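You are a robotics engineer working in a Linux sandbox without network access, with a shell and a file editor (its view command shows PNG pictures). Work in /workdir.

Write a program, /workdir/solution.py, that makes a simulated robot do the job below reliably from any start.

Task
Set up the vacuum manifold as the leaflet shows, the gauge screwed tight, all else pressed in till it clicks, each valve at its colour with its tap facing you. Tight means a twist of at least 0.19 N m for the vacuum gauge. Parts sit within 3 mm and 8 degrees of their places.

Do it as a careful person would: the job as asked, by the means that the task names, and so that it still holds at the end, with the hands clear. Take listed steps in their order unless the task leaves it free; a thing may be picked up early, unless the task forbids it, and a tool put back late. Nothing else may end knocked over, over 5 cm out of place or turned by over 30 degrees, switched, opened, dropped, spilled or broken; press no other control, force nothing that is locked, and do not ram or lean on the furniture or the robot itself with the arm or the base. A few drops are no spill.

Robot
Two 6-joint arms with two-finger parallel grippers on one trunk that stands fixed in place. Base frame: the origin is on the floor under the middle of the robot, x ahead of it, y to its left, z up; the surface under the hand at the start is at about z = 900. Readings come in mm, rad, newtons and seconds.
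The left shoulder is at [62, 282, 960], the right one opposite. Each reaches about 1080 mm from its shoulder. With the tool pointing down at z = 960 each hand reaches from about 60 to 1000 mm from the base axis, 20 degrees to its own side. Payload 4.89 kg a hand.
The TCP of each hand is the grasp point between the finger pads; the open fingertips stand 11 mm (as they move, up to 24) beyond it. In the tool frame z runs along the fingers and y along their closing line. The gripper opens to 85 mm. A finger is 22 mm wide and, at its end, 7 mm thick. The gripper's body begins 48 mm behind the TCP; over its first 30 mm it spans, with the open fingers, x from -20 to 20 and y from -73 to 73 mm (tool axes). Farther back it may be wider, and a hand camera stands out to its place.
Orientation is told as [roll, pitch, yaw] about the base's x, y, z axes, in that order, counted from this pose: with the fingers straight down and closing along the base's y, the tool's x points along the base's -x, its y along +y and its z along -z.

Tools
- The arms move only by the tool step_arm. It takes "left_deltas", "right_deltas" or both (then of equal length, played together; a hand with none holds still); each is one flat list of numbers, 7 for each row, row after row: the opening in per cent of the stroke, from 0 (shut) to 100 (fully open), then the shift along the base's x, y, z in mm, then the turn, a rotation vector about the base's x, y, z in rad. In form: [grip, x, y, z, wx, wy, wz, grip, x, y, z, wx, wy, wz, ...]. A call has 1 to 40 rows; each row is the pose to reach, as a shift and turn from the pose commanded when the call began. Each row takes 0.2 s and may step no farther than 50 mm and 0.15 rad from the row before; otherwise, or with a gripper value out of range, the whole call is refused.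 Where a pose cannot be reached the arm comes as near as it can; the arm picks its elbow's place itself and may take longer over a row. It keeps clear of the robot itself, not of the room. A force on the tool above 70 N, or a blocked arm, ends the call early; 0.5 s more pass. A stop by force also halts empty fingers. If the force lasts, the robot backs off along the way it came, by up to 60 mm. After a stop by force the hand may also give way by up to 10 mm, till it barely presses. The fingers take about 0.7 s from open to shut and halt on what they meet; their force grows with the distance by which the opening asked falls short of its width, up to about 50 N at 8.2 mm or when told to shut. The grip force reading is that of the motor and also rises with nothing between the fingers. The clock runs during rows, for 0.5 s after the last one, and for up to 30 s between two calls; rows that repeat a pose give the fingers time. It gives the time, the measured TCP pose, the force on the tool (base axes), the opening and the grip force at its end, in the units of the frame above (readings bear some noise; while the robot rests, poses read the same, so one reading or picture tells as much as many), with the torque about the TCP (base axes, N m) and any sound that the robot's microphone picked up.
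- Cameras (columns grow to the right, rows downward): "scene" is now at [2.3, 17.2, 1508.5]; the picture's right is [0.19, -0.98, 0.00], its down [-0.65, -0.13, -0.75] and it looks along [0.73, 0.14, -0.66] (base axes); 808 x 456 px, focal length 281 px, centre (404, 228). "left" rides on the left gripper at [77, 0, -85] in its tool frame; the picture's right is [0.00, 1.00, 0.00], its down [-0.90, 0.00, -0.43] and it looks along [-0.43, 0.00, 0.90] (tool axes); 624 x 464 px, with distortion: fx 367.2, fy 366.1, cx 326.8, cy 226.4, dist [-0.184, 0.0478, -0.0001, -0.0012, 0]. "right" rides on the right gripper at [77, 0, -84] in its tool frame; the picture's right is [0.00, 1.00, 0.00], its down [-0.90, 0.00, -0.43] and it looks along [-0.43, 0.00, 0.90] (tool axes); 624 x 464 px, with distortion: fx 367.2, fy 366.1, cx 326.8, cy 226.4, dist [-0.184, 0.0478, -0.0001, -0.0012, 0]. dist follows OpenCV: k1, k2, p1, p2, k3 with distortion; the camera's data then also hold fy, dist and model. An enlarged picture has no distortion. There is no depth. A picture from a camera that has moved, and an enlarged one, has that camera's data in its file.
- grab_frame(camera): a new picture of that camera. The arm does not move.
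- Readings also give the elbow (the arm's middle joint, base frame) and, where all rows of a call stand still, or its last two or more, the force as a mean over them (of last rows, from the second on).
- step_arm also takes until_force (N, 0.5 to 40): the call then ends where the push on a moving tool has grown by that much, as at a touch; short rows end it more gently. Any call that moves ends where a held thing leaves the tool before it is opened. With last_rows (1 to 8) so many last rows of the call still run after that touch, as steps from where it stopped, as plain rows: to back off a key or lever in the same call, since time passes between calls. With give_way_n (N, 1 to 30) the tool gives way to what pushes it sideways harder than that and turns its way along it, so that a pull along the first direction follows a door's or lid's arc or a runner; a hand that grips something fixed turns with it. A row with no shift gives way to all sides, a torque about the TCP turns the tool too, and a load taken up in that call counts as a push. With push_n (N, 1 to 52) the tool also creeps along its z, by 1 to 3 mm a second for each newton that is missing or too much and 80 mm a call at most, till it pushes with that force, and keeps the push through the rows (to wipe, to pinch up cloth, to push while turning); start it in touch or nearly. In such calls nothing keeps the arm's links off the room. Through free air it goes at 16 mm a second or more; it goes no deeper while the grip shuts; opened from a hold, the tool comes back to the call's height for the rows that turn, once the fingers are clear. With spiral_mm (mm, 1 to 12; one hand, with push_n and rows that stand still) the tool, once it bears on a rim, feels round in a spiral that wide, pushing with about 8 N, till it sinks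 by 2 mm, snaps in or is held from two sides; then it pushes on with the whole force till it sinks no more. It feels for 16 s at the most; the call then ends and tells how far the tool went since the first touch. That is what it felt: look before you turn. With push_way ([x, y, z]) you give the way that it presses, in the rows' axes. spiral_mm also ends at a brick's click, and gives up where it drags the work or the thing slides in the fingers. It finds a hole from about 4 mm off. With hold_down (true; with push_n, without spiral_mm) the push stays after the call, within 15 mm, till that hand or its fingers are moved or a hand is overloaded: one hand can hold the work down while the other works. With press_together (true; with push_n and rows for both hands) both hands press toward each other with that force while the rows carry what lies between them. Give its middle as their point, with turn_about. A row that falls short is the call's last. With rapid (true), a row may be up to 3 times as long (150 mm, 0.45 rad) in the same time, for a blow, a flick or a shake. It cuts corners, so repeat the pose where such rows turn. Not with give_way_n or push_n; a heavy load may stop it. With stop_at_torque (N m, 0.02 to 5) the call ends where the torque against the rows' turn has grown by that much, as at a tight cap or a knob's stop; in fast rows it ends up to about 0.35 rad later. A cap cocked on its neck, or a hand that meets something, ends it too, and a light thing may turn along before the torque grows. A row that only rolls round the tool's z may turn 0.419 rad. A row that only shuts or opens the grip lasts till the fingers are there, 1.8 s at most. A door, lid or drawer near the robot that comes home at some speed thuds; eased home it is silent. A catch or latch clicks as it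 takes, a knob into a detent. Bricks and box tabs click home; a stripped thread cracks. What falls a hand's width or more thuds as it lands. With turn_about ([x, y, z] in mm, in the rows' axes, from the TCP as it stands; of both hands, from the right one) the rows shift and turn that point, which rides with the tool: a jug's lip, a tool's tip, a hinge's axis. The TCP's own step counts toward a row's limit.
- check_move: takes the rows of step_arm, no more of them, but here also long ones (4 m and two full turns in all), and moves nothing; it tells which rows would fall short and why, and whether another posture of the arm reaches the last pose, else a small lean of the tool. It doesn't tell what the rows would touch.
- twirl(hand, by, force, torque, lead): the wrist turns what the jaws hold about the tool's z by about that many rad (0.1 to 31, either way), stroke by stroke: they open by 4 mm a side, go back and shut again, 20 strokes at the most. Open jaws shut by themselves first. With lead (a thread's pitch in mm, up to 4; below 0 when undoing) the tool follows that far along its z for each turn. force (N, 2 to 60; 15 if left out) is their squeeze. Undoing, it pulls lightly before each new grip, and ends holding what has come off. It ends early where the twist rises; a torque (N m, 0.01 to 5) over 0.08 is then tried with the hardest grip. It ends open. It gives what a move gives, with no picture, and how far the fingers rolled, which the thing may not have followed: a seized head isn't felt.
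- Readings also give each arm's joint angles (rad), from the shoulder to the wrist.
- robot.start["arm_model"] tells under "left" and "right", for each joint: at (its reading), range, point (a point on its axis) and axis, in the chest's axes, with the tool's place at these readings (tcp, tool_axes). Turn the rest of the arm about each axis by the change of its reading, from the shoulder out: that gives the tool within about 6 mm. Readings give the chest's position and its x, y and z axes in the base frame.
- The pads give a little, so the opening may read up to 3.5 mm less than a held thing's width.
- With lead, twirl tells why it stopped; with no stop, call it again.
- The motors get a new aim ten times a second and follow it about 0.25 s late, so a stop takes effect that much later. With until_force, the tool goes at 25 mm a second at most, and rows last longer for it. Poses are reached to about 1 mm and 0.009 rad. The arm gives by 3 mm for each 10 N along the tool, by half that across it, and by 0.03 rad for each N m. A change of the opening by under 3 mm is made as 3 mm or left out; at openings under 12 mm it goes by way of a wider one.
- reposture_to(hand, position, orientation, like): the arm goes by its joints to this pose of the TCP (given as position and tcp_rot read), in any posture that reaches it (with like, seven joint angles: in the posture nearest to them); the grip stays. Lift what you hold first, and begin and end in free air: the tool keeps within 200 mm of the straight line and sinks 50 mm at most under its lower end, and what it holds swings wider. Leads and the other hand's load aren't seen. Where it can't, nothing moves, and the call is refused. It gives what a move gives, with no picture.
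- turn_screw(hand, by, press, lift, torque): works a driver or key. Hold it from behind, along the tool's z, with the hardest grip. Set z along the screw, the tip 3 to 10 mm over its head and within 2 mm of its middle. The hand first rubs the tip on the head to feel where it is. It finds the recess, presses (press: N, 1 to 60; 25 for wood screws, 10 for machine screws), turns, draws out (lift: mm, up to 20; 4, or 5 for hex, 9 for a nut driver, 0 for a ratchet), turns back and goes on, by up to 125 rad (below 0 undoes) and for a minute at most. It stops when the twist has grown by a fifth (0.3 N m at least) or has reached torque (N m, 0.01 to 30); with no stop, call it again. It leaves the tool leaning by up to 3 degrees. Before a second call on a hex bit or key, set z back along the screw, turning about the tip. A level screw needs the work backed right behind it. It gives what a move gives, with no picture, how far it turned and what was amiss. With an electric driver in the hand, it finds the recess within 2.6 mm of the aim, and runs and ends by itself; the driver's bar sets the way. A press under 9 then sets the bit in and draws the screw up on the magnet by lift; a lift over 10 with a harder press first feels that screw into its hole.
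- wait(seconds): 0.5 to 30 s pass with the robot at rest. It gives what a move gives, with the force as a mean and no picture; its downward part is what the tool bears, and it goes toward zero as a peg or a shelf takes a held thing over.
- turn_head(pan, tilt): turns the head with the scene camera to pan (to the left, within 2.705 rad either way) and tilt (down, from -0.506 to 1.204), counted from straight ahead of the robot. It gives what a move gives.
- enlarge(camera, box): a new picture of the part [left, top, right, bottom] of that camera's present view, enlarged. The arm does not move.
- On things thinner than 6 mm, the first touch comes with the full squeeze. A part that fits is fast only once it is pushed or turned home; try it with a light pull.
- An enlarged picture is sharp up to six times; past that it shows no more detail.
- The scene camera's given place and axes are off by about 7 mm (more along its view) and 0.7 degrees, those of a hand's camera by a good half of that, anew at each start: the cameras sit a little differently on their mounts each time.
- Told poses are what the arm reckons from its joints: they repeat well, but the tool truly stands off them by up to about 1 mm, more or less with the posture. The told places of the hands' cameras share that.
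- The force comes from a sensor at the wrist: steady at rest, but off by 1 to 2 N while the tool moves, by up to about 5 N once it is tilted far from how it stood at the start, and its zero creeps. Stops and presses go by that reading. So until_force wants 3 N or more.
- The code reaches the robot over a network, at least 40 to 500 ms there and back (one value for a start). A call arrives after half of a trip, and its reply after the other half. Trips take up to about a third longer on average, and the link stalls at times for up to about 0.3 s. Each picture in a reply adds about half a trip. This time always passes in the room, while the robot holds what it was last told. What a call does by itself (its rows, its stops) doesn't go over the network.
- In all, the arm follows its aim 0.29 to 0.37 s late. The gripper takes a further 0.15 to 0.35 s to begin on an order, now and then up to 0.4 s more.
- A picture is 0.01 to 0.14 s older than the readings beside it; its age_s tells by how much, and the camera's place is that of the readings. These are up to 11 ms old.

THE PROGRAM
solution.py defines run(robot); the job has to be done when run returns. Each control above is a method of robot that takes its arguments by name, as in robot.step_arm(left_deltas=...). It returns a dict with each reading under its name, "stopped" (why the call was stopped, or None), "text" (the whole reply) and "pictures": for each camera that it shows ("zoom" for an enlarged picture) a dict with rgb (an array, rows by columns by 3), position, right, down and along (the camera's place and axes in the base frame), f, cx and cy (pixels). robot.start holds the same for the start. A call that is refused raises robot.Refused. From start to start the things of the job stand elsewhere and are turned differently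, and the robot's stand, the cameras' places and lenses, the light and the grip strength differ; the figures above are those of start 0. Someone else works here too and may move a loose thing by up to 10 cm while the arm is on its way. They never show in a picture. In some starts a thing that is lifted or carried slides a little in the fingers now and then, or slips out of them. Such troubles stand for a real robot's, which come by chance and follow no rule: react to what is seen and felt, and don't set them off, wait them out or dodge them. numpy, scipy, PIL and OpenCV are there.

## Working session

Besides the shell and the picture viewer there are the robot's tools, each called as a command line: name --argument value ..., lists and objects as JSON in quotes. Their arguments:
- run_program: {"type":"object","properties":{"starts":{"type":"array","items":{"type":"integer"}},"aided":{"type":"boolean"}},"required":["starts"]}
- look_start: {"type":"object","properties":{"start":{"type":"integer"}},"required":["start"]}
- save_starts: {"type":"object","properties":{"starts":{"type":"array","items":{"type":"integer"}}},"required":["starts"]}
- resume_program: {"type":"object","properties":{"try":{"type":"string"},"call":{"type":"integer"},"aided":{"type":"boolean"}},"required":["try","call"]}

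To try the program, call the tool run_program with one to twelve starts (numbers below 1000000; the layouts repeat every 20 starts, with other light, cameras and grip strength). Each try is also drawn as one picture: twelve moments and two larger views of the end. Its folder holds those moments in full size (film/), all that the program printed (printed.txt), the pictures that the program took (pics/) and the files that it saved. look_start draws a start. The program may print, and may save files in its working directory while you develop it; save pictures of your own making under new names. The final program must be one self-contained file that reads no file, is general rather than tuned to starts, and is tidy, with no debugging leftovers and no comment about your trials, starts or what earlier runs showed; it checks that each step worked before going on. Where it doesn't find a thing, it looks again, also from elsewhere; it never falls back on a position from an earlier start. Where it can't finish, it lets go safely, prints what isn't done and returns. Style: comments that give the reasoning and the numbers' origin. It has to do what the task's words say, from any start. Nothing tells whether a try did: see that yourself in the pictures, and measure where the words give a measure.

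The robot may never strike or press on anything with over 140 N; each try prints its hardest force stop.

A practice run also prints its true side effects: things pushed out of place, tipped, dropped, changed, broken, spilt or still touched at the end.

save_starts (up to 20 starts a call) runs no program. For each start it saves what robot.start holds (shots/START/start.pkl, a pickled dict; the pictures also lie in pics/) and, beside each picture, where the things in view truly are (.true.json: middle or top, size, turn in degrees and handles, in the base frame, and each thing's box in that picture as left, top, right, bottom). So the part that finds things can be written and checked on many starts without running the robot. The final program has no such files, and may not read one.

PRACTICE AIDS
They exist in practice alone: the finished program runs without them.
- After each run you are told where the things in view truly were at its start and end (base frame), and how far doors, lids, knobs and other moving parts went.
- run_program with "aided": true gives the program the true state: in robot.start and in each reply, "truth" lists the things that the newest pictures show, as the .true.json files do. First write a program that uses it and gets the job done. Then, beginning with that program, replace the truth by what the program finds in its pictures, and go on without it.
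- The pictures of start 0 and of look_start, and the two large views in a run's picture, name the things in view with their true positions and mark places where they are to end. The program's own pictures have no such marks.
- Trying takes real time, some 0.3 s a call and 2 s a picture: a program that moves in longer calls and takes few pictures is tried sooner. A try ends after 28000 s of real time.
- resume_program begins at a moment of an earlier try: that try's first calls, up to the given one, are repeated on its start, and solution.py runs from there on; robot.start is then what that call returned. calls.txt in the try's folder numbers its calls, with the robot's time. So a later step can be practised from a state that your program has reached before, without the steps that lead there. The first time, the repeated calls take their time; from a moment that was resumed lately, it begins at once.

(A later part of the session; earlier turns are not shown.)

View /workdir/v/a.png

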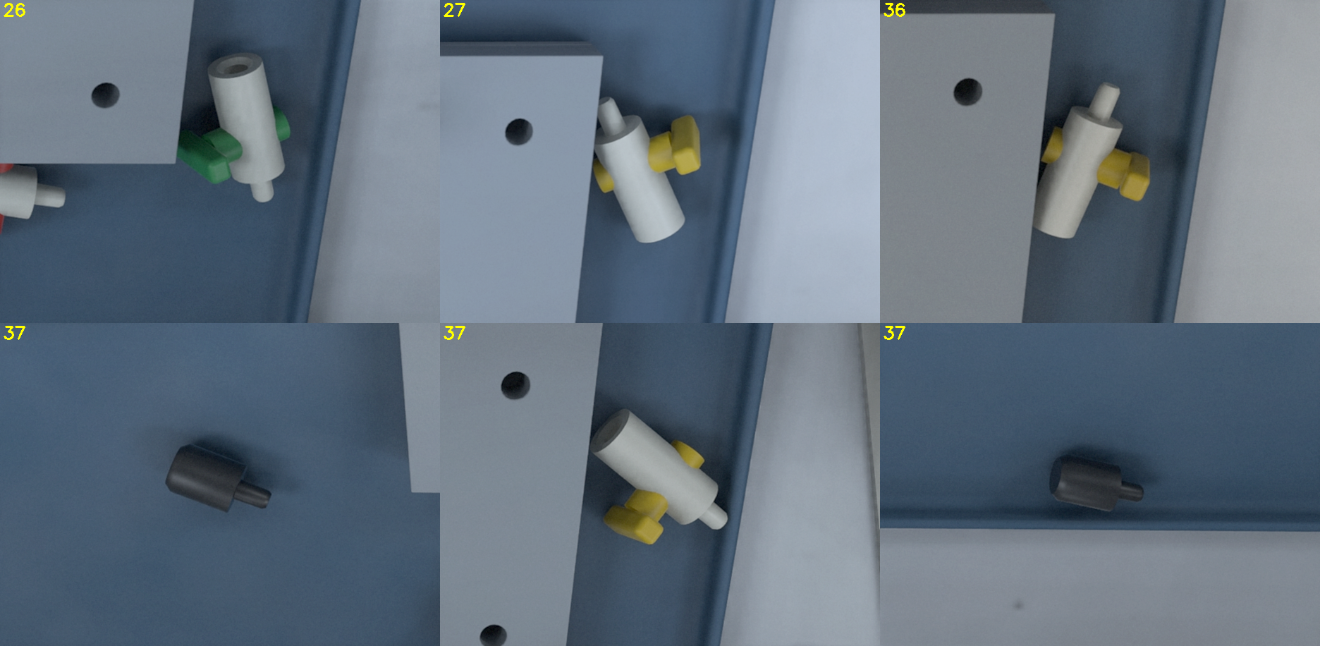

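```bash
cd /workdir && ls && wc -l src/* dev/*.py
```

```text
dev
pics
runs
shots
solution.py
src
start0
v
    98 src/10_geom.py
   181 src/20_shapes.py
   137 src/25_things.py
   244 src/30_view.py
   199 src/40_arm.py
   165 src/50_bench.py
   132 src/60_plan.py
   229 src/70_scout.py
   244 src/80_job.py
    47 dev/base0.py
     4 dev/build.py
    24 dev/d1.py
    19 dev/e1.py
    18 dev/e2.py
    26 dev/e3.py
    55 dev/e4.py
    32 dev/e5.py
    13 dev/e6.py
    14 dev/e7.py
    50 dev/lib.py
    17 dev/mont.py
    21 dev/ov.py
    14 dev/plantest.py
    93 dev/wrap.py
     6 dev/x1.py
    13 dev/x2.py
  2095 total
```

```bash
cd /workdir && cat src/10_geom.py src/20_shapes.py src/25_things.py
```

```text
import collections
import functools
import itertools
import math

import cv2
import numpy as np
from scipy.spatial.transform import Rotation

# ---------------------------------------------------------------------------
# Geometry.  A pose is a 4 x 4 matrix; lengths are mm, angles rad.
# ---------------------------------------------------------------------------
X, Y, Z = np.eye(3)
DOWN = np.diag([-1.0, 1.0, -1.0])  # the tool's axes at roll = pitch = yaw = 0


def vec(*values):
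    return np.array(values, float)


def norm(v):
    return np.linalg.norm(v, axis=-1)


def unit(v):
    return v / np.maximum(norm(v), 1e-9)[..., None]


def rot(v):
    """Rotation matrix of a rotation vector."""
    return cv2.Rodrigues(np.array(v, float))[0]


def rotvec(R):
    return Rotation.from_matrix(R).as_rotvec()


def angle(a, b):
    return math.acos(np.clip(unit(a) @ unit(b), -1.0, 1.0))


def wrap(a):
    return (a + math.pi) % (2 * math.pi) - math.pi


def heading(v):
    return math.atan2(v[1], v[0])


def pose(R=np.eye(3), p=(0, 0, 0)):
    T = np.eye(4)
    T[:3, :3], T[:3, 3] = R, p
    return T


def shift(*p):
    return pose(p=np.ravel(p))


def turn(v):
    return pose(rot(v))


def inv(T):
    return pose(T[:3, :3].T, -T[:3, :3].T @ T[:3, 3])


def apply(T, points):
    return np.asarray(points, float) @ T[:3, :3].T + T[:3, 3]


def step6(x):
    """The small pose change with shift x[:3] and rotation vector x[3:6]."""
    return pose(rot(x[3:6]), x[:3])


def nudged(T, x):
    """T shifted by x[:3] and turned by x[3:6] about its own origin, in the outer axes."""
    return pose(rot(x[3:6]) @ T[:3, :3], T[:3, 3] + x[:3])


def axes_from(z, x):
    """Axes with this z, and x as near to the given one as it can be."""
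    z = unit(z)
    x = unit(x - z * (x @ z))
    return np.stack([x, np.cross(z, x), z], 1)


def spread(a, b, gap):
    """Evenly spaced values inside a..b, about `gap` apart."""
    n = max(1, round(abs(b - a) / gap))
    return a + (b - a) * (np.arange(n) + 0.5) / n


def grid(reach, gap):
    """Shifts `gap` apart, up to `reach` (one value for each axis) either way."""
    steps = [gap * np.arange(-round(r / gap), round(r / gap) + 1) for r in reach]
    return np.stack(np.meshgrid(*steps), -1).reshape(-1, 3)
# ---------------------------------------------------------------------------
# Shapes.  Each gives the edges that it shows to an eye (points and their
# tangents), and tells which lines of sight it blocks.  Those with a colour
# also have a `core`: points at which a picture should show that colour.
# ---------------------------------------------------------------------------
SKIN = 0.2  # solids are shrunk by this, so that they don't hide their own edges


def slab(start, way, low, high):
    """Interval of t in which start + t * way lies between low and high."""
    way = np.where(np.abs(way) < 1e-9, 1e-9, way)
    a, b = (low - start) / way, (high - start) / way
    return np.minimum(a, b), np.maximum(a, b)


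def between(a, b, gap):
    return a + spread(0, 1, gap / max(norm(b - a), 1e-6))[:, None] * (b - a)


class Line:
    """A straight edge."""
    colour = None

    def __init__(self, a, b):
        self.a, self.b = vec(*a), vec(*b)

    def edges(self, eye, gap):
        points = between(self.a, self.b, gap)
        return points, np.tile(unit(self.b - self.a), (len(points), 1))


class Ring(Line):
    """A circle on a face: a hole's rim or a printed dot."""

    def __init__(self, centre, radius, colour=None, axis=Z):
        self.centre, self.radius, self.colour = vec(*centre), radius, colour
        self.u, self.v = np.roll(axis, 1), np.roll(axis, 2)
        self.core = self.centre + 0.6 * radius * np.array([self.u, self.v, -self.u, -self.v])

    def edges(self, eye, gap):
        a = spread(0, 2 * math.pi, min(gap / self.radius, 0.5))[:, None]
        out = np.cos(a) * self.u + np.sin(a) * self.v
        return self.centre + self.radius * out, np.cos(a) * self.v - np.sin(a) * self.u


class Patch(Line):
    """Points of a surface that has a colour and no edges."""

    def __init__(self, points, colour):
        self.core, self.colour = np.array(points, float), colour

    def edges(self, eye, gap):
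        return join([])


class Rod:
    """A cylinder or cone from `low` to `high` along an axis through `at`."""

    def __init__(self, low, high, radius, top_radius=None, colour=None, axis=Z, at=(0, 0, 0),
                 rims=(0, 1)):
        self.low, self.high, self.axis, self.at = low, high, axis, vec(*at)
        self.radii, self.colour = (radius, top_radius or radius), colour
        self.ends = [Ring(self.at + h * axis, r, axis=axis) for h, r in zip((low, high), self.radii)]
        self.rims = [self.ends[i] for i in rims]
        self.core = between(self.ends[0].centre, self.ends[1].centre, 3)

    def edges(self, eye, gap):
        found = [ring.edges(eye, gap) for ring in self.rims]
        (r0, r1), length = self.radii, self.high - self.low
        height = (eye - self.at) @ self.axis
        out = eye - self.at - height * self.axis
        # The outline runs where the line of sight grazes the side.
        cos = (r0 + (r1 - r0) * (height - self.low) / length) / max(norm(out), 1e-6)
        if abs(cos) < 0.9:
            out = unit(out)
            across = math.sqrt(1 - cos * cos) * np.cross(self.axis, out)
            for side in (cos * out + across, cos * out - across):
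                found.append(Line(self.ends[0].centre + r0 * side,
                                  self.ends[1].centre + r1 * side).edges(eye, gap))
        return join(found)

    def blocks(self, points, eye):
        start, way = points - self.at, eye - points
        h, dh = start @ self.axis, way @ self.axis
        t0, t1 = slab(h, dh, self.low + SKIN, self.high - SKIN)
        a = np.maximum((way * way).sum(1) - dh * dh, 1e-9)
        b = (start * way).sum(1) - h * dh
        c = (start * start).sum(1) - h * h - (min(self.radii) - SKIN) ** 2
        root = np.sqrt(np.maximum(b * b - a * c, 0))
        return np.maximum(np.maximum(t0, (-b - root) / a), 0) < np.minimum(t1, (-b + root) / a)

    def hull(self, gap):
        return np.concatenate([ring.edges(None, gap)[0] for ring in self.ends])

    def distance(self, points):
        h = (points - self.at) @ self.axis
        out = np.stack([norm(points - self.at - h[..., None] * self.axis) - max(self.radii),
                        np.maximum(self.low - h, h - self.high)], -1)
        return norm(np.maximum(out, 0)) + np.minimum(out.max(-1), 0)


class Block:
    """A box between two corners, with its edges rounded off by `bevel`."""

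    def __init__(self, low, high, bevel=0.0, colour=None, drawn=True):
        self.low, self.high = np.minimum(low, high) * 1.0, np.maximum(low, high) * 1.0
        self.bevel, self.colour, self.drawn = bevel, colour, drawn
        inset = (self.high - self.low).min() / 2
        self.core = between(self.low + inset, self.high - inset, 0.9 * inset)

    def edges(self, eye, gap):
        found = []
        low, high = self.low + self.bevel, self.high - self.bevel
        for k, si, sj in itertools.product(range(3 * self.drawn), (-1, 1), (-1, 1)):
            i, j = (k + 1) % 3, (k + 2) % 3
            a = low.copy()
            a[i], a[j] = high[i] if si > 0 else low[i], high[j] if sj > 0 else low[j]
            facing_i, facing_j = si * (eye[i] - a[i]), sj * (eye[j] - a[j])
            if facing_i * facing_j < 0:  # on the outline: graze the rounding
                graze = self.bevel / math.hypot(facing_i, facing_j)
                a[i] += si * graze * abs(facing_j)
                a[j] += sj * graze * abs(facing_i)
            elif self.bevel or facing_i < 0:  # a rounded crease is too soft to place
                continue
            b = a.copy()
            b[k] = high[k]
            found.append(Line(a, b).edges(eye, gap))
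        return join(found)

    def blocks(self, points, eye):
        inset = SKIN + 0.3 * self.bevel
        t0, t1 = slab(points, eye - points, self.low + inset, self.high - inset)
        return np.maximum(t0.max(1), 0) < np.minimum(t1.min(1), 1)

    def hull(self, gap):
        corners = np.array(list(itertools.product(*zip(self.low, self.high))))
        return np.concatenate([corners] + [between(a, b, gap) for a, b in
                                           itertools.combinations(corners, 2) if (a != b).sum() == 1])

    def distance(self, points):
        out = np.maximum(self.low - points, points - self.high)
        return norm(np.maximum(out, 0)) + np.minimum(out.max(-1), 0)


def join(pieces):
    pieces = pieces or [(np.zeros((0, 3)), np.zeros((0, 3)))]
    return tuple(np.concatenate(column) for column in zip(*pieces))


def solids(shapes):
    return [shape for shape in shapes if not isinstance(shape, Line)]


def hull(shapes, gap):
    """Points along the edges of these shapes."""
    return np.concatenate([shape.hull(gap) for shape in solids(shapes)])


def hidden(shapes, points, eye):
    covered = np.zeros(len(points), bool)
    for shape in solids(shapes):
        covered |= shape.blocks(points, eye)
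    return covered


def outline(shapes, eye, gap):
    """The edges of these shapes that an eye (in their frame) can see."""
    points, tangents = join([shape.edges(eye, gap) for shape in shapes])
    seen = ~hidden(shapes, points, eye)
    return points[seen], tangents[seen]


def patches(shapes, eye):
    """For each colour, the points at which an eye should see it."""
    found = {}
    for colour in dict.fromkeys(shape.colour for shape in shapes if shape.colour):
        points = np.concatenate([shape.core for shape in shapes if shape.colour == colour])
        found[colour] = points[~hidden([s for s in shapes if s.colour != colour], points, eye)]
    return found


# ---------------------------------------------------------------------------
# The things of the job.  Sizes come from fitting these shapes to close-ups.
# ---------------------------------------------------------------------------
# The leaflet's order of the ports, from the end away from the gauge.
PORT_COLOURS = ("red", "yellow", "black", "green", "blue", "black")

# Manifold: the origin is the middle of the row of ports, at their tops; x points
# away from the side with the dots, which is the side that faces the robot.
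PORTS = [vec(0, 100 - 40 * i, 0) for i in range(6)]
BOSS = vec(0, -149, 0)
MANIFOLD_HEIGHT = 60
MANIFOLD = ([Rod(-12, 0, 7.5, at=p, rims=(1,)) for p in PORTS] + [Ring(p, 4.56) for p in PORTS]
            + [Ring(p + (-21, 0, -11.8), 6.45, c) for p, c in zip(PORTS, PORT_COLOURS)]
            + [Rod(-12, 0, 10.4, at=BOSS, rims=(1,)), Ring(BOSS, 6.66)])

# A way to take a part: the point between the pads and their closing line (None for
# any line across the axis), the width there, a cost against better ways, and where
# on the pads the point may lie: off their middle, and up from their ends.
Hold = collections.namedtuple("Hold", "point line width cost offsets depths",
                              defaults=(0.0, (0, -3.5, 3.5, -7, 7), (5.5, 4.0, 2.5, 1.0)))
# The pinch of a lying part's tip: the pads' edge stays 1.5 mm from the shoulder.
PINCH = Hold((0, 0, -5), None, 5.6, 0.0, (7.5,))


class Part:
    """A kind of part.  Its origin is at its shoulder, with z up; the tip (or the
    gauge's thread) reaches 9 mm below that."""

    def __init__(self, name, shapes, length, width, bite, colour=None, mark=None, holds=(), rests=(),
                 sure=0.5):
        self.name, self.shapes, self.length, self.holds = name, shapes, length, holds
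        self.width, self.bite = width, bite  # between the pads, and how far down they reach
        self.colour, self.mark = colour, mark  # its telling colour, and the middle of that
        self.rests = rests  # the ways it may lie or stand
        self.sure = sure  # an agreement that no wrong pose of it reaches
        self.hull = hull(shapes, 3)

    def foot(self, T):
        """Height of what it rests on; upright, its tip is in a hole."""
        return T[2, 3] if T[2, 2] > 0.9 else apply(T, self.hull)[:, 2].min()

    def middle(self, T):
        return apply(T, (0, 0, (self.length - TIP) / 2))


TIP = 9
YAWS = np.radians(np.arange(0, 360, 15))
# The round bodies feel twelve-sided: pads that shut on them roll them to these lines.
FLATS = [rot(yaw * Z) @ X for yaw in YAWS[1::2]]


def lying(rolls, tilts):
    return [rot(yaw * Z) @ rot(math.radians(90 - tilt) * Y) @ rot(math.radians(90 + roll) * Z)
            for yaw in YAWS for roll in rolls for tilt in tilts]


def tip(colour):
    return Rod(-TIP, 0, 2.66, 2.97, colour, rims=(0,))


def valve(colour):
    """The tap points along x.  Lying flat, a valve rests on one end of the handle,
    with the tap 15 degrees above level; on a rim it takes other rolls and tilts."""
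    shapes = [tip("white"), Rod(0, 32, 7, colour="white"), Ring((0, 0, 32), 4.65),
              Rod(-9, -5.5, 4.8, colour=colour, axis=X, at=(0, 0, 11), rims=(0,)),
              Rod(5.5, 12, 4.8, colour=colour, axis=X, at=(0, 0, 11), rims=()),
              Block((12, -11, 7.5), (18, 11, 14.5), 1.0, colour)]
    holds = [Hold((0, 0, 28.5), None, 14), Hold((0, 0, 11.5), Z, 41, 1.0),
             Hold((4.5, 0, 11), X, 27, 1.5), Hold((0, 0, -5.5), None, 5.6, 1.5)]
    return Part(f"{colour} valve", shapes, 32, 14, 13, colour, vec(13, 0, 11), holds,
                lying((-10, 15, 50, 90, 130, 165, 190), (0, -18, 18)) + [rot(yaw * Z) for yaw in YAWS], 0.65)


VALVES = {colour: valve(colour) for colour in PORT_COLOURS if colour != "black"}
STOPPER = Part("stopper", [tip("black"), Rod(0, 16, 6.9, colour="black"),
                           Rod(16, 18, 6.9, 5.3, rims=(1,))], 18, 13.8, 11, "black", vec(0, 0, 7),
               [Hold((0, 0, 8), None, 13.8), Hold((0, 0, 4.5), Z, 27, 1.0),
                Hold((0, 0, -5.5), None, 5.6, 1.5)],
               lying((0,), (0, -20, 20)) + [np.eye(3), DOWN])
COLUMN = Part("column", [Rod(0, 58, 9, rims=(0,)), Ring((0, 0, 60), 11.1), Ring((0, 0, 60), 8.2)], 60, 18, 22)
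GAUGE = Part("gauge", [Rod(11.8, 33.6, 23.5), Ring((0, 0, 33.8), 21.2, "white")], 34, 47.6, 18)


def frame(*corners, inset=0.0):
    """Lines round a polygon, each ending `inset` short of its corners."""
    corners = np.array(corners, float)
    return [Line(a + inset * unit(b - a), b - inset * unit(b - a))
            for a, b in zip(corners, np.roll(corners, 1, 0))]


# What is only in the way.  The origins of these lie on the tray's floor, but the
# leaflet's: it is an A3 board that leans back by 30 degrees from its lower right corner.
TRAY_FLOOR = 4  # above the bench


def tray_border(out):
    x, y = 150 + out, 420 + out
    return frame((x, y, 4), (x, -y, 4), (-x, -y, 4), (-x, y, 4), inset=18)


# The colours on either side tell the rim's outer edge from its inner one.
TRAY = tray_border(0) + [Patch(outline(tray_border(out), None, 30)[0], colour)
                         for out, colour in ((-4, "tray"), (4, "white"))]
HOLDER = ([Block((-55, -75, 0), (55, 75, 16))]
          + [Ring((x, y, 16), 3.4) for x in (-35, 35) for y in (-55, 0, 55)])
RACK = [Block((-55, -80, 0), (55, 80, 34))]
RACKED_AT = {COLUMN: 13, GAUGE: 34}  # heights of their shoulders in the rack
LEAFLET = frame((0, 0, 0), (0, 420, 0), (150, 420, 260), (150, 0, 260))


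def fingertips(width):
    """How far the fingertips stand beyond the TCP: each finger swings on a 57.5 mm
    link, which stands 37 mm out and 44 mm ahead when the hand is open."""
    return 11 + math.sqrt(57.5 ** 2 - (37 - (STROKE - width) / 2) ** 2) - 44


def pads(width):
    """The edges of the two pads that the hand's camera sees best (tool frame)."""
    end, lines = fingertips(width), []
    for side in (-1, 1):
        for a, b in (((-11, 0, -34), (-11, 0, -5)), ((11, 6.6, -35), (11, 6.6, -5)),
                     ((10.4, .7, -2.6), (10.4, 5.6, -2.6)), ((11, 2.2, -37.4), (11, 6.2, -37.4))):
            lines.append(Line(*[(x, side * (width / 2 + y), end + z) for x, y, z in (a, b)]))
    return lines


def fingers(width):
    """Boxes round both fingers: pad, its back, and the two links above it."""
    end, inner = fingertips(width), width / 2
    return [Block((-x, side * y0, z0), (x, side * y1, z1)) for side in (-1, 1)
            for x, y0, y1, z0, z1 in ((11, inner, inner + 7, end - 38, end),
                                      (7.5, inner + 7, inner + 15, end - 38, end - 6),
                                      (14, inner + 3, inner + 31, end - 62, end - 36),
                                      (20, 0, max(64, inner + 31), -90, min(end - 62, -45)))]


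WRIST = [Rod(-142, -70, 37.5), Block((40, -22, -125), (100, 22, -72))]  # body and camera
```

```bash
cd /workdir && cat src/30_view.py src/40_arm.py
```

```text
# ---------------------------------------------------------------------------
# Pictures, and fitting shapes to their edges.
# ---------------------------------------------------------------------------
# Brightness and two colour differences; the colour ones count more, as they
# mark a part's border but not a shadow's.
CHANNELS = np.array([[0.33, 0.34, 0.33], [1.0, 0.0, -1.0], [-0.6, 1.2, -0.6]], np.float32)


# Bounds on log(red / green), log(blue / green) and brightness, with the bench's
# white as 1.  They lie half way between the things' measured colours.
COLOURS = {
    "red": ((0.55, 9), (-0.6, 0.5), (0.1, 9)),
    "yellow": ((-0.05, 0.5), (-9, -0.6), (0.1, 9)),
    "green": ((-9, -0.4), (-9, -0.2), (0.05, 9)),
    "blue": ((-9, -0.15), (0.4, 9), (0.15, 9)),
    "black": ((-0.14, 0.2), (-0.2, 0.13), (-9, 0.42)),
    "white": ((-0.15, 0.2), (-0.3, 0.12), (0.45, 9)),
    "tray": ((-0.45, -0.13), (0.09, 0.36), (0.15, 0.8)),
}


def colour_map(rgb, colour):
    """How well (0 to 1) pixels, divided by the bench's white, show a colour."""
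    r, g, b = np.moveaxis(np.log(rgb + 0.02), -1, 0)  # 0.02 keeps dark grain out
    match = 1.0
    for value, (low, high) in zip((r - g, b - g, rgb.max(-1)), COLOURS[colour]):
        match = match * np.clip(0.5 + np.minimum(value - low, high - value) / 0.1, 0, 1)
    return match


def bench_white(rgb):
    """The colour of the bench top: the bright part of a picture that is full of it."""
    pixels = rgb[::4, ::4].reshape(-1, 3).astype(np.float32)
    order = np.argsort(pixels.sum(1))
    return np.median(pixels[order[len(order) * 6 // 10:len(order) * 9 // 10]], 0)


class View:
    """An undistorted picture with its camera's pose, and the bench's colour in it."""

    def __init__(self, picture, camera, white):
        self.camera, self.white = camera, white
        self.f = picture["f"]
        self.centre = vec(picture["cx"], picture["cy"]) - 0.5  # pixel middles
        self.rgb = cv2.GaussianBlur(picture["rgb"].astype(np.float32), (0, 0), 0.8)
        self.size = vec(*self.rgb.shape[1::-1])
        self.screens = []  # (pose, shapes) of what may hide things
        self.tool = None  # the pose of the hand that took it

    def pixels(self, points):
        """Pixels of points in the camera's frame."""
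        return self.centre + self.f * points[..., :2] / np.maximum(points[..., 2:], 1.0)

    def project(self, points):
        return self.pixels(apply(inv(self.camera), points))

    def ray(self, pixels):
        flat = (np.asarray(pixels, float) - self.centre) / self.f
        return np.concatenate([flat, np.ones_like(flat[..., :1])], -1) @ self.camera[:3, :3].T

    def at_height(self, pixels, z):
        ray, eye = self.ray(pixels), self.camera[:3, 3]
        return eye + ray * (z - eye[2]) / np.minimum(ray[..., 2:], -1e-3)

    def shows(self, points, margin=3):
        """Which points (camera frame) lie in the picture with nothing in front."""
        pixels = self.pixels(points)
        seen = ((pixels > margin) & (pixels < self.size - margin)).all(1) & (points[:, 2] > 20)
        for place, shapes in self.screens:
            back = inv(place) @ self.camera
            seen &= ~hidden(shapes, apply(back, points), back[:3, 3])
        return seen

    def colours(self, pixels):
        flat = pixels.reshape(-1, pixels.shape[-2], 2).astype(np.float32)
        values = cv2.remap(self.rgb, flat, None, cv2.INTER_LINEAR, borderMode=cv2.BORDER_REPLICATE)
        return values.reshape(pixels.shape[:-1] + (3,))

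    def blobs(self, colour, z, smallest, largest):
        """Middles (pixels) of the patches of a colour whose area in mm2, if they lie at
        height z, is in this range; the largest first."""
        mask = (colour_map(self.rgb / self.white, colour) > 0.5).astype(np.uint8)
        _, _, stats, middles = cv2.connectedComponentsWithStats(mask)
        depth = apply(inv(self.camera), self.at_height(middles, z))[:, 2]
        areas = stats[:, cv2.CC_STAT_AREA] * (depth / self.f) ** 2
        return [middles[i] for i in np.argsort(-areas) if i and smallest < areas[i] < largest]


def match_edges(view, shapes, place, reach, gap):
    """Search across each visible edge of the shapes (posed in the camera's frame)
    for the picture's edge, up to `reach` mm away.  Gives the model points, the
    edge normals, the pixels found, the edges' strength (0 to 1) and mm per pixel."""
    points, tangents = outline(shapes, inv(place)[:3, 3], gap)
    seen = view.shows(apply(place, points))
    points, tangents = points[seen], tangents[seen]
    if len(points) < 4:
        return None
    local = apply(place, points)
    pixels = view.pixels(local)
    along = unit(view.pixels(apply(place, points + 0.1 * tangents)) - pixels)
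    normals = along[:, ::-1] * (1, -1)
    scale = np.median(local[:, 2]) / view.f
    span = max(reach / scale, 2.5)
    stride = max(1.0, span / 12)
    offsets = stride * np.arange(-math.ceil(span / stride) - 2, math.ceil(span / stride) + 3)
    line = pixels[:, None] + normals[:, None] * offsets[:, None]
    # Three parallel profiles: their mean has less grain, and their difference
    # gives away edges that cross the model's instead of following it.
    side = along[:, None] * 1.5 * stride
    left, middle, right = (view.colours(line + k * side) @ CHANNELS.T for k in (-1, 0, 1))
    profile = (left + middle + right) / 3
    light = profile[..., 0].mean(1, keepdims=True) + 25
    across = norm(profile[:, 2:] - profile[:, :-2]) / light
    crossing = norm(right - left)[:, 1:-1] / light / 1.5
    inner = across[:, 1:-1]
    clean = np.maximum(inner - crossing[:, 1:-1], 0)
    strength = clean ** 2 / (clean ** 2 + 0.05 ** 2)
    peaks = (inner >= across[:, :-2]) & (inner >= across[:, 2:])
    merit = peaks * strength * clean ** 0.3 * np.exp(-(offsets[2:-2] / span) ** 2)
    rows, best = np.arange(len(points)), merit.argmax(1)
    a, b, c = (across[rows, best + k] for k in range(3))
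    fine = np.clip(0.5 * (a - c) / np.minimum(a - 2 * b + c, -1e-6), -0.5, 0.5)
    found = pixels + normals * (offsets[best + 2] + fine * stride)[:, None]
    return points, normals, found, (strength * peaks)[rows, best], scale


def fit(sights, start, prior, reaches, gap=1.2):
    """Adjust parameters till the models' edges lie on the pictures' edges.

    sights: (view, shapes, function from parameters to pose in the camera's frame).
    prior: function from parameters to residuals in standard deviations.
    Gives the parameters and, for each sight, the share of edges that match."""
    x, tiny = np.array(start, float), 1e-4
    for reach in reaches:
        trials = [x] + list(x + tiny * np.eye(len(x)))
        columns, weights, tolerances = [], [], []
        for view, shapes, place in sights:
            match = match_edges(view, shapes, place(x), reach, gap)
            if match:
                points, normals, found, strength, scale = match
                columns.append([((view.pixels(apply(place(t), points)) - found) * normals).sum(1)
                                * scale for t in trials])
                # Errors of neighbouring edge points aren't independent; 0.15 mm plus
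                # half a pixel each gives the priors their due.
                weights.append(strength / (0.15 + 0.5 * scale) ** 2)
                tolerances.append(np.full(len(points), max(0.3 * reach, 0.6 * scale)))
        if not columns:
            break
        errors, weight, tolerance = (np.concatenate(v, -1) for v in (columns, weights, tolerances))
        beliefs = np.array([prior(t) for t in trials])
        J, K = (errors[1:] - errors[0]).T / tiny, (beliefs[1:] - beliefs[0]).T / tiny
        change = np.zeros(len(x))
        for _ in range(4):  # reweighting drops the edges that belong to something else
            w = weight / (1 + ((errors[0] + J @ change) / tolerance) ** 2) ** 2
            change = -np.linalg.solve(J.T @ (J * w[:, None]) + K.T @ K + 1e-3 * np.eye(len(x)),
                                      J.T @ (w * errors[0]) + K.T @ beliefs[0])
        x = x + change
    return x, [agreement(view, shapes, place(x), gap) for view, shapes, place in sights]


def agreement(view, shapes, place, gap=1.2):
    """Share of the model's visible edges that have a picture edge right at them, less
    where the colours are wrong.  True fits give 0.5 to 0.9, false ones up to 0.3."""
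    match = match_edges(view, shapes, place, 0.6, gap)
    if not match:
        return 0.0
    points, normals, found, strength, scale = match
    miss = ((view.pixels(apply(place, points)) - found) * normals).sum(1) * scale
    paint = [colour_map(view.colours(view.pixels(points)) / view.white, colour).mean()
             for colour, points in painted(view, shapes, place)]
    return float(np.mean(strength * np.exp(-(miss / (0.25 + 0.7 * scale)) ** 2))
                 * (0.25 + 0.75 * np.mean(paint or 1)))


def painted(view, shapes, place, margin=3):
    """Each colour that should show, with its points in the camera's frame."""
    for colour, points in patches(shapes, inv(place)[:3, 3]).items():
        points = apply(place, points)
        points = points[view.shows(points, margin)]
        if len(points):
            yield colour, points


def refine(view, shapes, guess, slack, reach, gap=1.0, belief=lambda T: []):
    """How well shapes fit a view at their best pose near a guess, and that pose.
    `slack` is how far off the guess may be: three shifts and three turns.
    `belief` gives more that is known of a pose, in standard deviations."""
    x, scores = fit([(view, shapes, lambda x: inv(view.camera) @ nudged(guess, x))], np.zeros(6),
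                    lambda x: np.r_[x / slack, belief(nudged(guess, x))],
                    np.geomspace(reach, 0.5, 7), gap)
    return scores[0], nudged(guess, x)


def best_of(results):
    return max(results, key=lambda result: result[0], default=(0.0, None))


def edge_maps(image):
    """For eight directions, how clear an edge (0 to 1) runs across each pixel."""
    channels = image @ CHANNELS.T
    light = cv2.blur(channels[..., 0], (7, 7)) + 25
    gx, gy = (cv2.Sobel(channels, cv2.CV_32F, *order) / 4 for order in ((1, 0), (0, 1)))
    maps = []
    for a in np.arange(8) * math.pi / 8:
        cos, sin = math.cos(a), math.sin(a)
        clean = np.maximum(norm(cos * gx + sin * gy) - 1.5 * norm(cos * gy - sin * gx), 0) / light
        maps.append(clean ** 2 / (clean ** 2 + 0.08 ** 2))
    return np.array(maps)


def search(view, shapes, poses, shifts, tolerance, gap=None):
    """Try each pose with each shift.  Gives (score, pose) for each pose's best
    shift, best first.  Edges count when they are within about `tolerance` mm."""
    eye = inv(view.camera)
    depth = np.median([apply(eye, T[:3, 3])[2] for T in poses])
    shrink = min(1.0, depth / view.f / tolerance)
    small = cv2.resize(view.rgb, None, fx=shrink, fy=shrink, interpolation=cv2.INTER_AREA)
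    colours = list(dict.fromkeys(shape.colour for shape in shapes if shape.colour))
    maps = list(edge_maps(small)) + [colour_map(small / view.white, c) for c in colours]
    maps = np.pad(np.array(maps), ((0, 0), (1, 1), (1, 1)))  # nothing counts outside the picture
    moves, ranked = (shifts @ eye[:3, :3].T).astype(np.float32), []

    def mean(layers, points):
        pixels = (view.pixels(points.astype(np.float32) + moves[:, None]) + 0.5) * shrink + 1
        u, v = (np.clip(pixels[..., k], 0, maps.shape[2 - k] - 1).astype(int) for k in (0, 1))
        return maps[layers, v, u].mean(1)

    for T in poses:
        place = eye @ T
        points, tangents = outline(shapes, inv(place)[:3, 3], gap or 1.5 * tolerance)
        seen = view.shows(apply(place, points), margin=-1e6)
        if seen.sum() < 6:
            continue
        points, tangents = apply(place, points[seen]), tangents[seen] @ place[:3, :3].T
        along = view.pixels(points + 0.1 * tangents) - view.pixels(points)
        directions = np.round(np.arctan2(along[:, 0], -along[:, 1]) * 8 / math.pi).astype(int) % 8
        paint = [mean(8 + colours.index(c), p) for c, p in painted(view, shapes, place, -1e6)]
        score = mean(directions, points) * (0.25 + 0.75 * np.mean(paint or [1], 0))
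        ranked.append((float(score.max()), shift(shifts[score.argmax()]) @ T))
    return sorted(ranked, key=lambda entry: -entry[0])


# ---------------------------------------------------------------------------
# The arms: reach, motion, fingers and cameras.
# ---------------------------------------------------------------------------
STROKE = 85.3
# The hand camera as it is meant to sit; Hand.mount holds how it really sits.
MOUNT = pose(axes_from(vec(-0.43, 0, 0.903), Y), (77, 0, -84.3))


class Trouble(Exception):
    """A step didn't work; the caller may look again and retry."""


class Link:
    """The robot's controls, with the newest readings kept."""

    def __init__(self, robot):
        self.robot, self.start, self.readings = robot, robot.start, dict(robot.start)

    def call(self, name, **arguments):
        try:
            reply = getattr(self.robot, name)(**arguments)
        except self.robot.Refused as reason:
            raise Trouble(f"{name} was refused: {reason}")
        self.readings.update(reply)
        return reply


class Chain:
    """One arm's kinematics, from the model that the robot gives."""

    def __init__(self, start, side):
        model = start["arm_model"][side]
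        self.used = [i for i, (low, high) in enumerate(model["range"]) if high > low]
        chest = pose(np.array(start["chest axes"], float).T, start["chest position"])
        self.home = np.array(model["at"])[self.used]
        self.range = np.array(model["range"])[self.used]
        self.points = apply(chest, np.array(model["point"])[self.used])
        self.axes = unit(np.array(model["axis"])[self.used] @ chest[:3, :3].T)
        self.tool = chest @ pose(np.array(model["tool_axes"]).T, model["tcp"])
        self.roll_sense = np.sign(self.axes[5] @ self.tool[:3, 2])

    def forward(self, joints):
        """The tool's pose, and each joint's point and axis."""
        T, points, axes = np.eye(4), [], []
        for point, axis, change in zip(self.points, self.axes, joints - self.home):
            points.append(apply(T, point))
            axes.append(T[:3, :3] @ axis)
            R = rot(axis * change)
            T = T @ pose(R, point - R @ point)
        return T @ self.tool, np.array(points), np.array(axes)

    def solve(self, goal):
        """Joint angles for a pose, in the posture of the start, or None.  The last
        joint only rolls the tool, so five joints place and aim it first."""
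        joints = self.home.copy()
        for _ in range(40):
            T, points, axes = self.forward(joints)
            # 200 mm per rad weighs the aim like the position: it is the hand's length.
            error = np.r_[goal[:3, 3] - T[:3, 3], 200 * (goal[:3, 2] - T[:3, 2])]
            if norm(error) < 0.5:
                roll = heading(T[:3, :3].T @ goal[:3, 0])
                joints[5] = wrap(joints[5] + self.roll_sense * roll)
                return joints
            J = np.c_[np.cross(axes, T[:3, 3] - points), 200 * np.cross(axes, T[:3, 2])][:5].T
            change = np.linalg.solve(J.T @ J + 25 * np.eye(5), J.T @ error)
            joints[:5] += change * min(1, 0.4 / np.abs(change).max())
        return None

    def reaches(self, goal):
        """Whether a pose is reached with room to spare: the model is good to 6 mm,
        which an elbow bent by 0.3 rad covers, and a wrist near straight would flip."""
        joints = self.solve(goal)
        return (joints is not None and joints[2] > 0.3 and math.sin(joints[4]) > 0.35
                and np.all(np.abs(joints - self.range.mean(1)) < np.ptp(self.range, axis=1) / 2 - 0.1))


class Hand:
    def __init__(self, link, side):
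        self.link, self.side = link, side
        self.chain = Chain(link.start, side)
        self.lens = link.start["pictures"][side]
        self.mount, self.white = MOUNT, bench_white(self.lens["rgb"])
        self.aim = self.tool  # the pose last commanded: rows count from it
        self.opening, self.pad_sights = STROKE, []
        self.part = self.grasp = None  # what it holds, and that part's pose in the tool's frame

    def read(self, name):
        return np.array(self.link.readings[f"{self.side}_{name}"], float)

    @property
    def tool(self):
        return pose(Rotation.from_euler("xyz", self.read("tcp_rot")).as_matrix() @ DOWN,
                    self.read("position"))

    @property
    def width(self):
        return float(self.read("gripper_width"))

    def play(self, poses, **options):
        """One call of step_arm through these poses."""
        grip, rows = float(np.clip(100 * self.opening / STROKE, 0, 100)), []
        for T in poses:
            rows += [grip, *(T[:3, 3] - self.aim[:3, 3]), *rotvec(T[:3, :3] @ self.aim[:3, :3].T)]
        reply = self.link.call("step_arm", **{f"{self.side}_deltas": [float(v) for v in rows]},
                               **options)
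        self.aim = self.tool if reply["stopped"] else poses[-1]
        return reply

    def path(self, stops, stride):
        """Poses along straight ways through these stops.  The tool rolls the way
        round that keeps the last joint inside its range."""
        poses = []
        for start, goal in zip([self.aim, *stops], stops):
            swing = unit(np.cross(start[:3, 2], goal[:3, 2])) * angle(start[:3, 2], goal[:3, 2])
            roll = heading((rot(swing) @ start[:3, :3]).T @ goal[:3, 0])
            first, last = self.chain.solve(start), self.chain.solve(goal)
            if first is not None and last is not None:
                needed = self.chain.roll_sense * (last[5] - first[5])
                roll += 2 * math.pi * round((needed - roll) / (2 * math.pi))
            way = goal[:3, 3] - start[:3, 3]
            count = math.ceil(max(norm(way) / stride, math.hypot(norm(swing), roll) / 0.135) - 1e-6)
            poses += [pose(rot(t * swing) @ start[:3, :3] @ rot(t * roll * Z), start[:3, 3] + t * way)
                      for t in (np.arange(count) + 1) / max(count, 1)]
        return poses

    def move(self, *stops, stride=40.0):
        """Go through free air; `stride` is mm per row of 0.2 s."""
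        poses = self.path(stops, stride) + [stops[-1]] * 2
        for first in range(0, len(poses), 22):  # 22 rows stay under half a turn
            reply = self.play(poses[first:first + 22])
            if reply["stopped"]:
                raise Trouble(f"the {self.side} arm was stopped: {reply['stopped']}")
        if norm(self.tool[:3, 3] - stops[-1][:3, 3]) > 5:
            self.aim = self.tool
            raise Trouble(f"the {self.side} arm fell short of its goal")

    def feel(self, goal, force, stride=2.0):
        """Go slowly, and stop at a touch.  Tells whether there was one."""
        poses = self.path([goal], max(stride, norm(goal[:3, 3] - self.aim[:3, 3]) / 36))
        return bool(self.play(poses + [goal], until_force=force)["stopped"])

    def grip(self, opening):
        self.opening = opening
        self.play([self.aim] * 2)

    def look(self, at=None, span=None):
        """A picture from the hand's camera, whole or `span` mm wide about a point."""
        height, width = self.lens["rgb"].shape[:2]
        box = vec(0, 0, width, height)
        if at is not None:
            point = apply(inv(self.tool @ self.mount), at)
            flat = point[:2] / max(point[2], 30)
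            pixel = (vec(self.lens["cx"], self.lens["cy"])
                     + self.lens["f"] * flat * (1 + self.lens["dist"][0] * min(flat @ flat, 0.6)))
            # Past six times there is no more detail.
            half = box[2:] / 2 * np.clip(self.lens["f"] * span / max(point[2], 30) / width, 1 / 6, 1)
            pixel = np.clip(pixel, half, box[2:] - half)
            box = np.r_[pixel - half, pixel + half]
        reply = self.link.call("enlarge", camera=self.side, box=box.tolist())
        view = View(reply["pictures"]["zoom"], self.tool @ self.mount, self.white)
        # The pads look a little thicker than they read; their edges mustn't count as a part's.
        view.tool, view.screens = self.tool, [(self.tool, fingers(max(self.width - 1.2, 0)))]
        return view

    def see_pads(self):
        """Find roughly how the camera really sits from the pads, whose place is known.
        A wide and a narrow opening together fix its distance as well as its direction."""
        self.pad_sights = []
        for opening in (14, 60):
            self.grip(opening)
            view = self.look(apply(self.tool, (0, 0, 5)), opening + 60)
            view.camera, view.screens = self.mount, []
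            self.pad_sights.append((view, pads(self.width)))
        _, offset = search(*self.pad_sights[1], [np.eye(4)], grid((10, 10, 14), 0.8), 0.8)[0]
        self.mount = inv(offset) @ self.mount
        self.calibrate([], np.eye(4))

    def calibrate(self, views, manifold):
        """Fit the camera's mount to the pads and to views of the manifold: seen from
        near and far, that fixes the camera's aim, which the pads alone leave open by
        half a degree.  Gives the worst agreement and the manifold's pose."""
        def mount(x):
            return self.mount @ step6(x)

        sights = [(view, shapes, lambda x: inv(mount(x))) for view, shapes in self.pad_sights]
        sights += [(view, MANIFOLD, lambda x, T=view.tool: inv(T @ mount(x)) @ nudged(manifold, x[6:]))
                   for view in views]
        slack = np.r_[3, 3, 3, 0.006, 0.006, 0.006, on_surface(5, 0.02, 5)]
        x, scores = fit(sights, np.zeros(12), lambda x: x / slack, (3, 2, 1.5, 1, 0.7, 0.5, 0.4, 0.4)[
            0 if views else 2:], gap=0.8)
        self.mount = mount(x)
        return min(scores), nudged(manifold, x[6:])


def upright(point, yaw=0.0):
    """Tool pose with the fingers straight down; at yaw 0 the camera is on the robot's side."""
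    return pose(rot(yaw * Z) @ DOWN, point)
```

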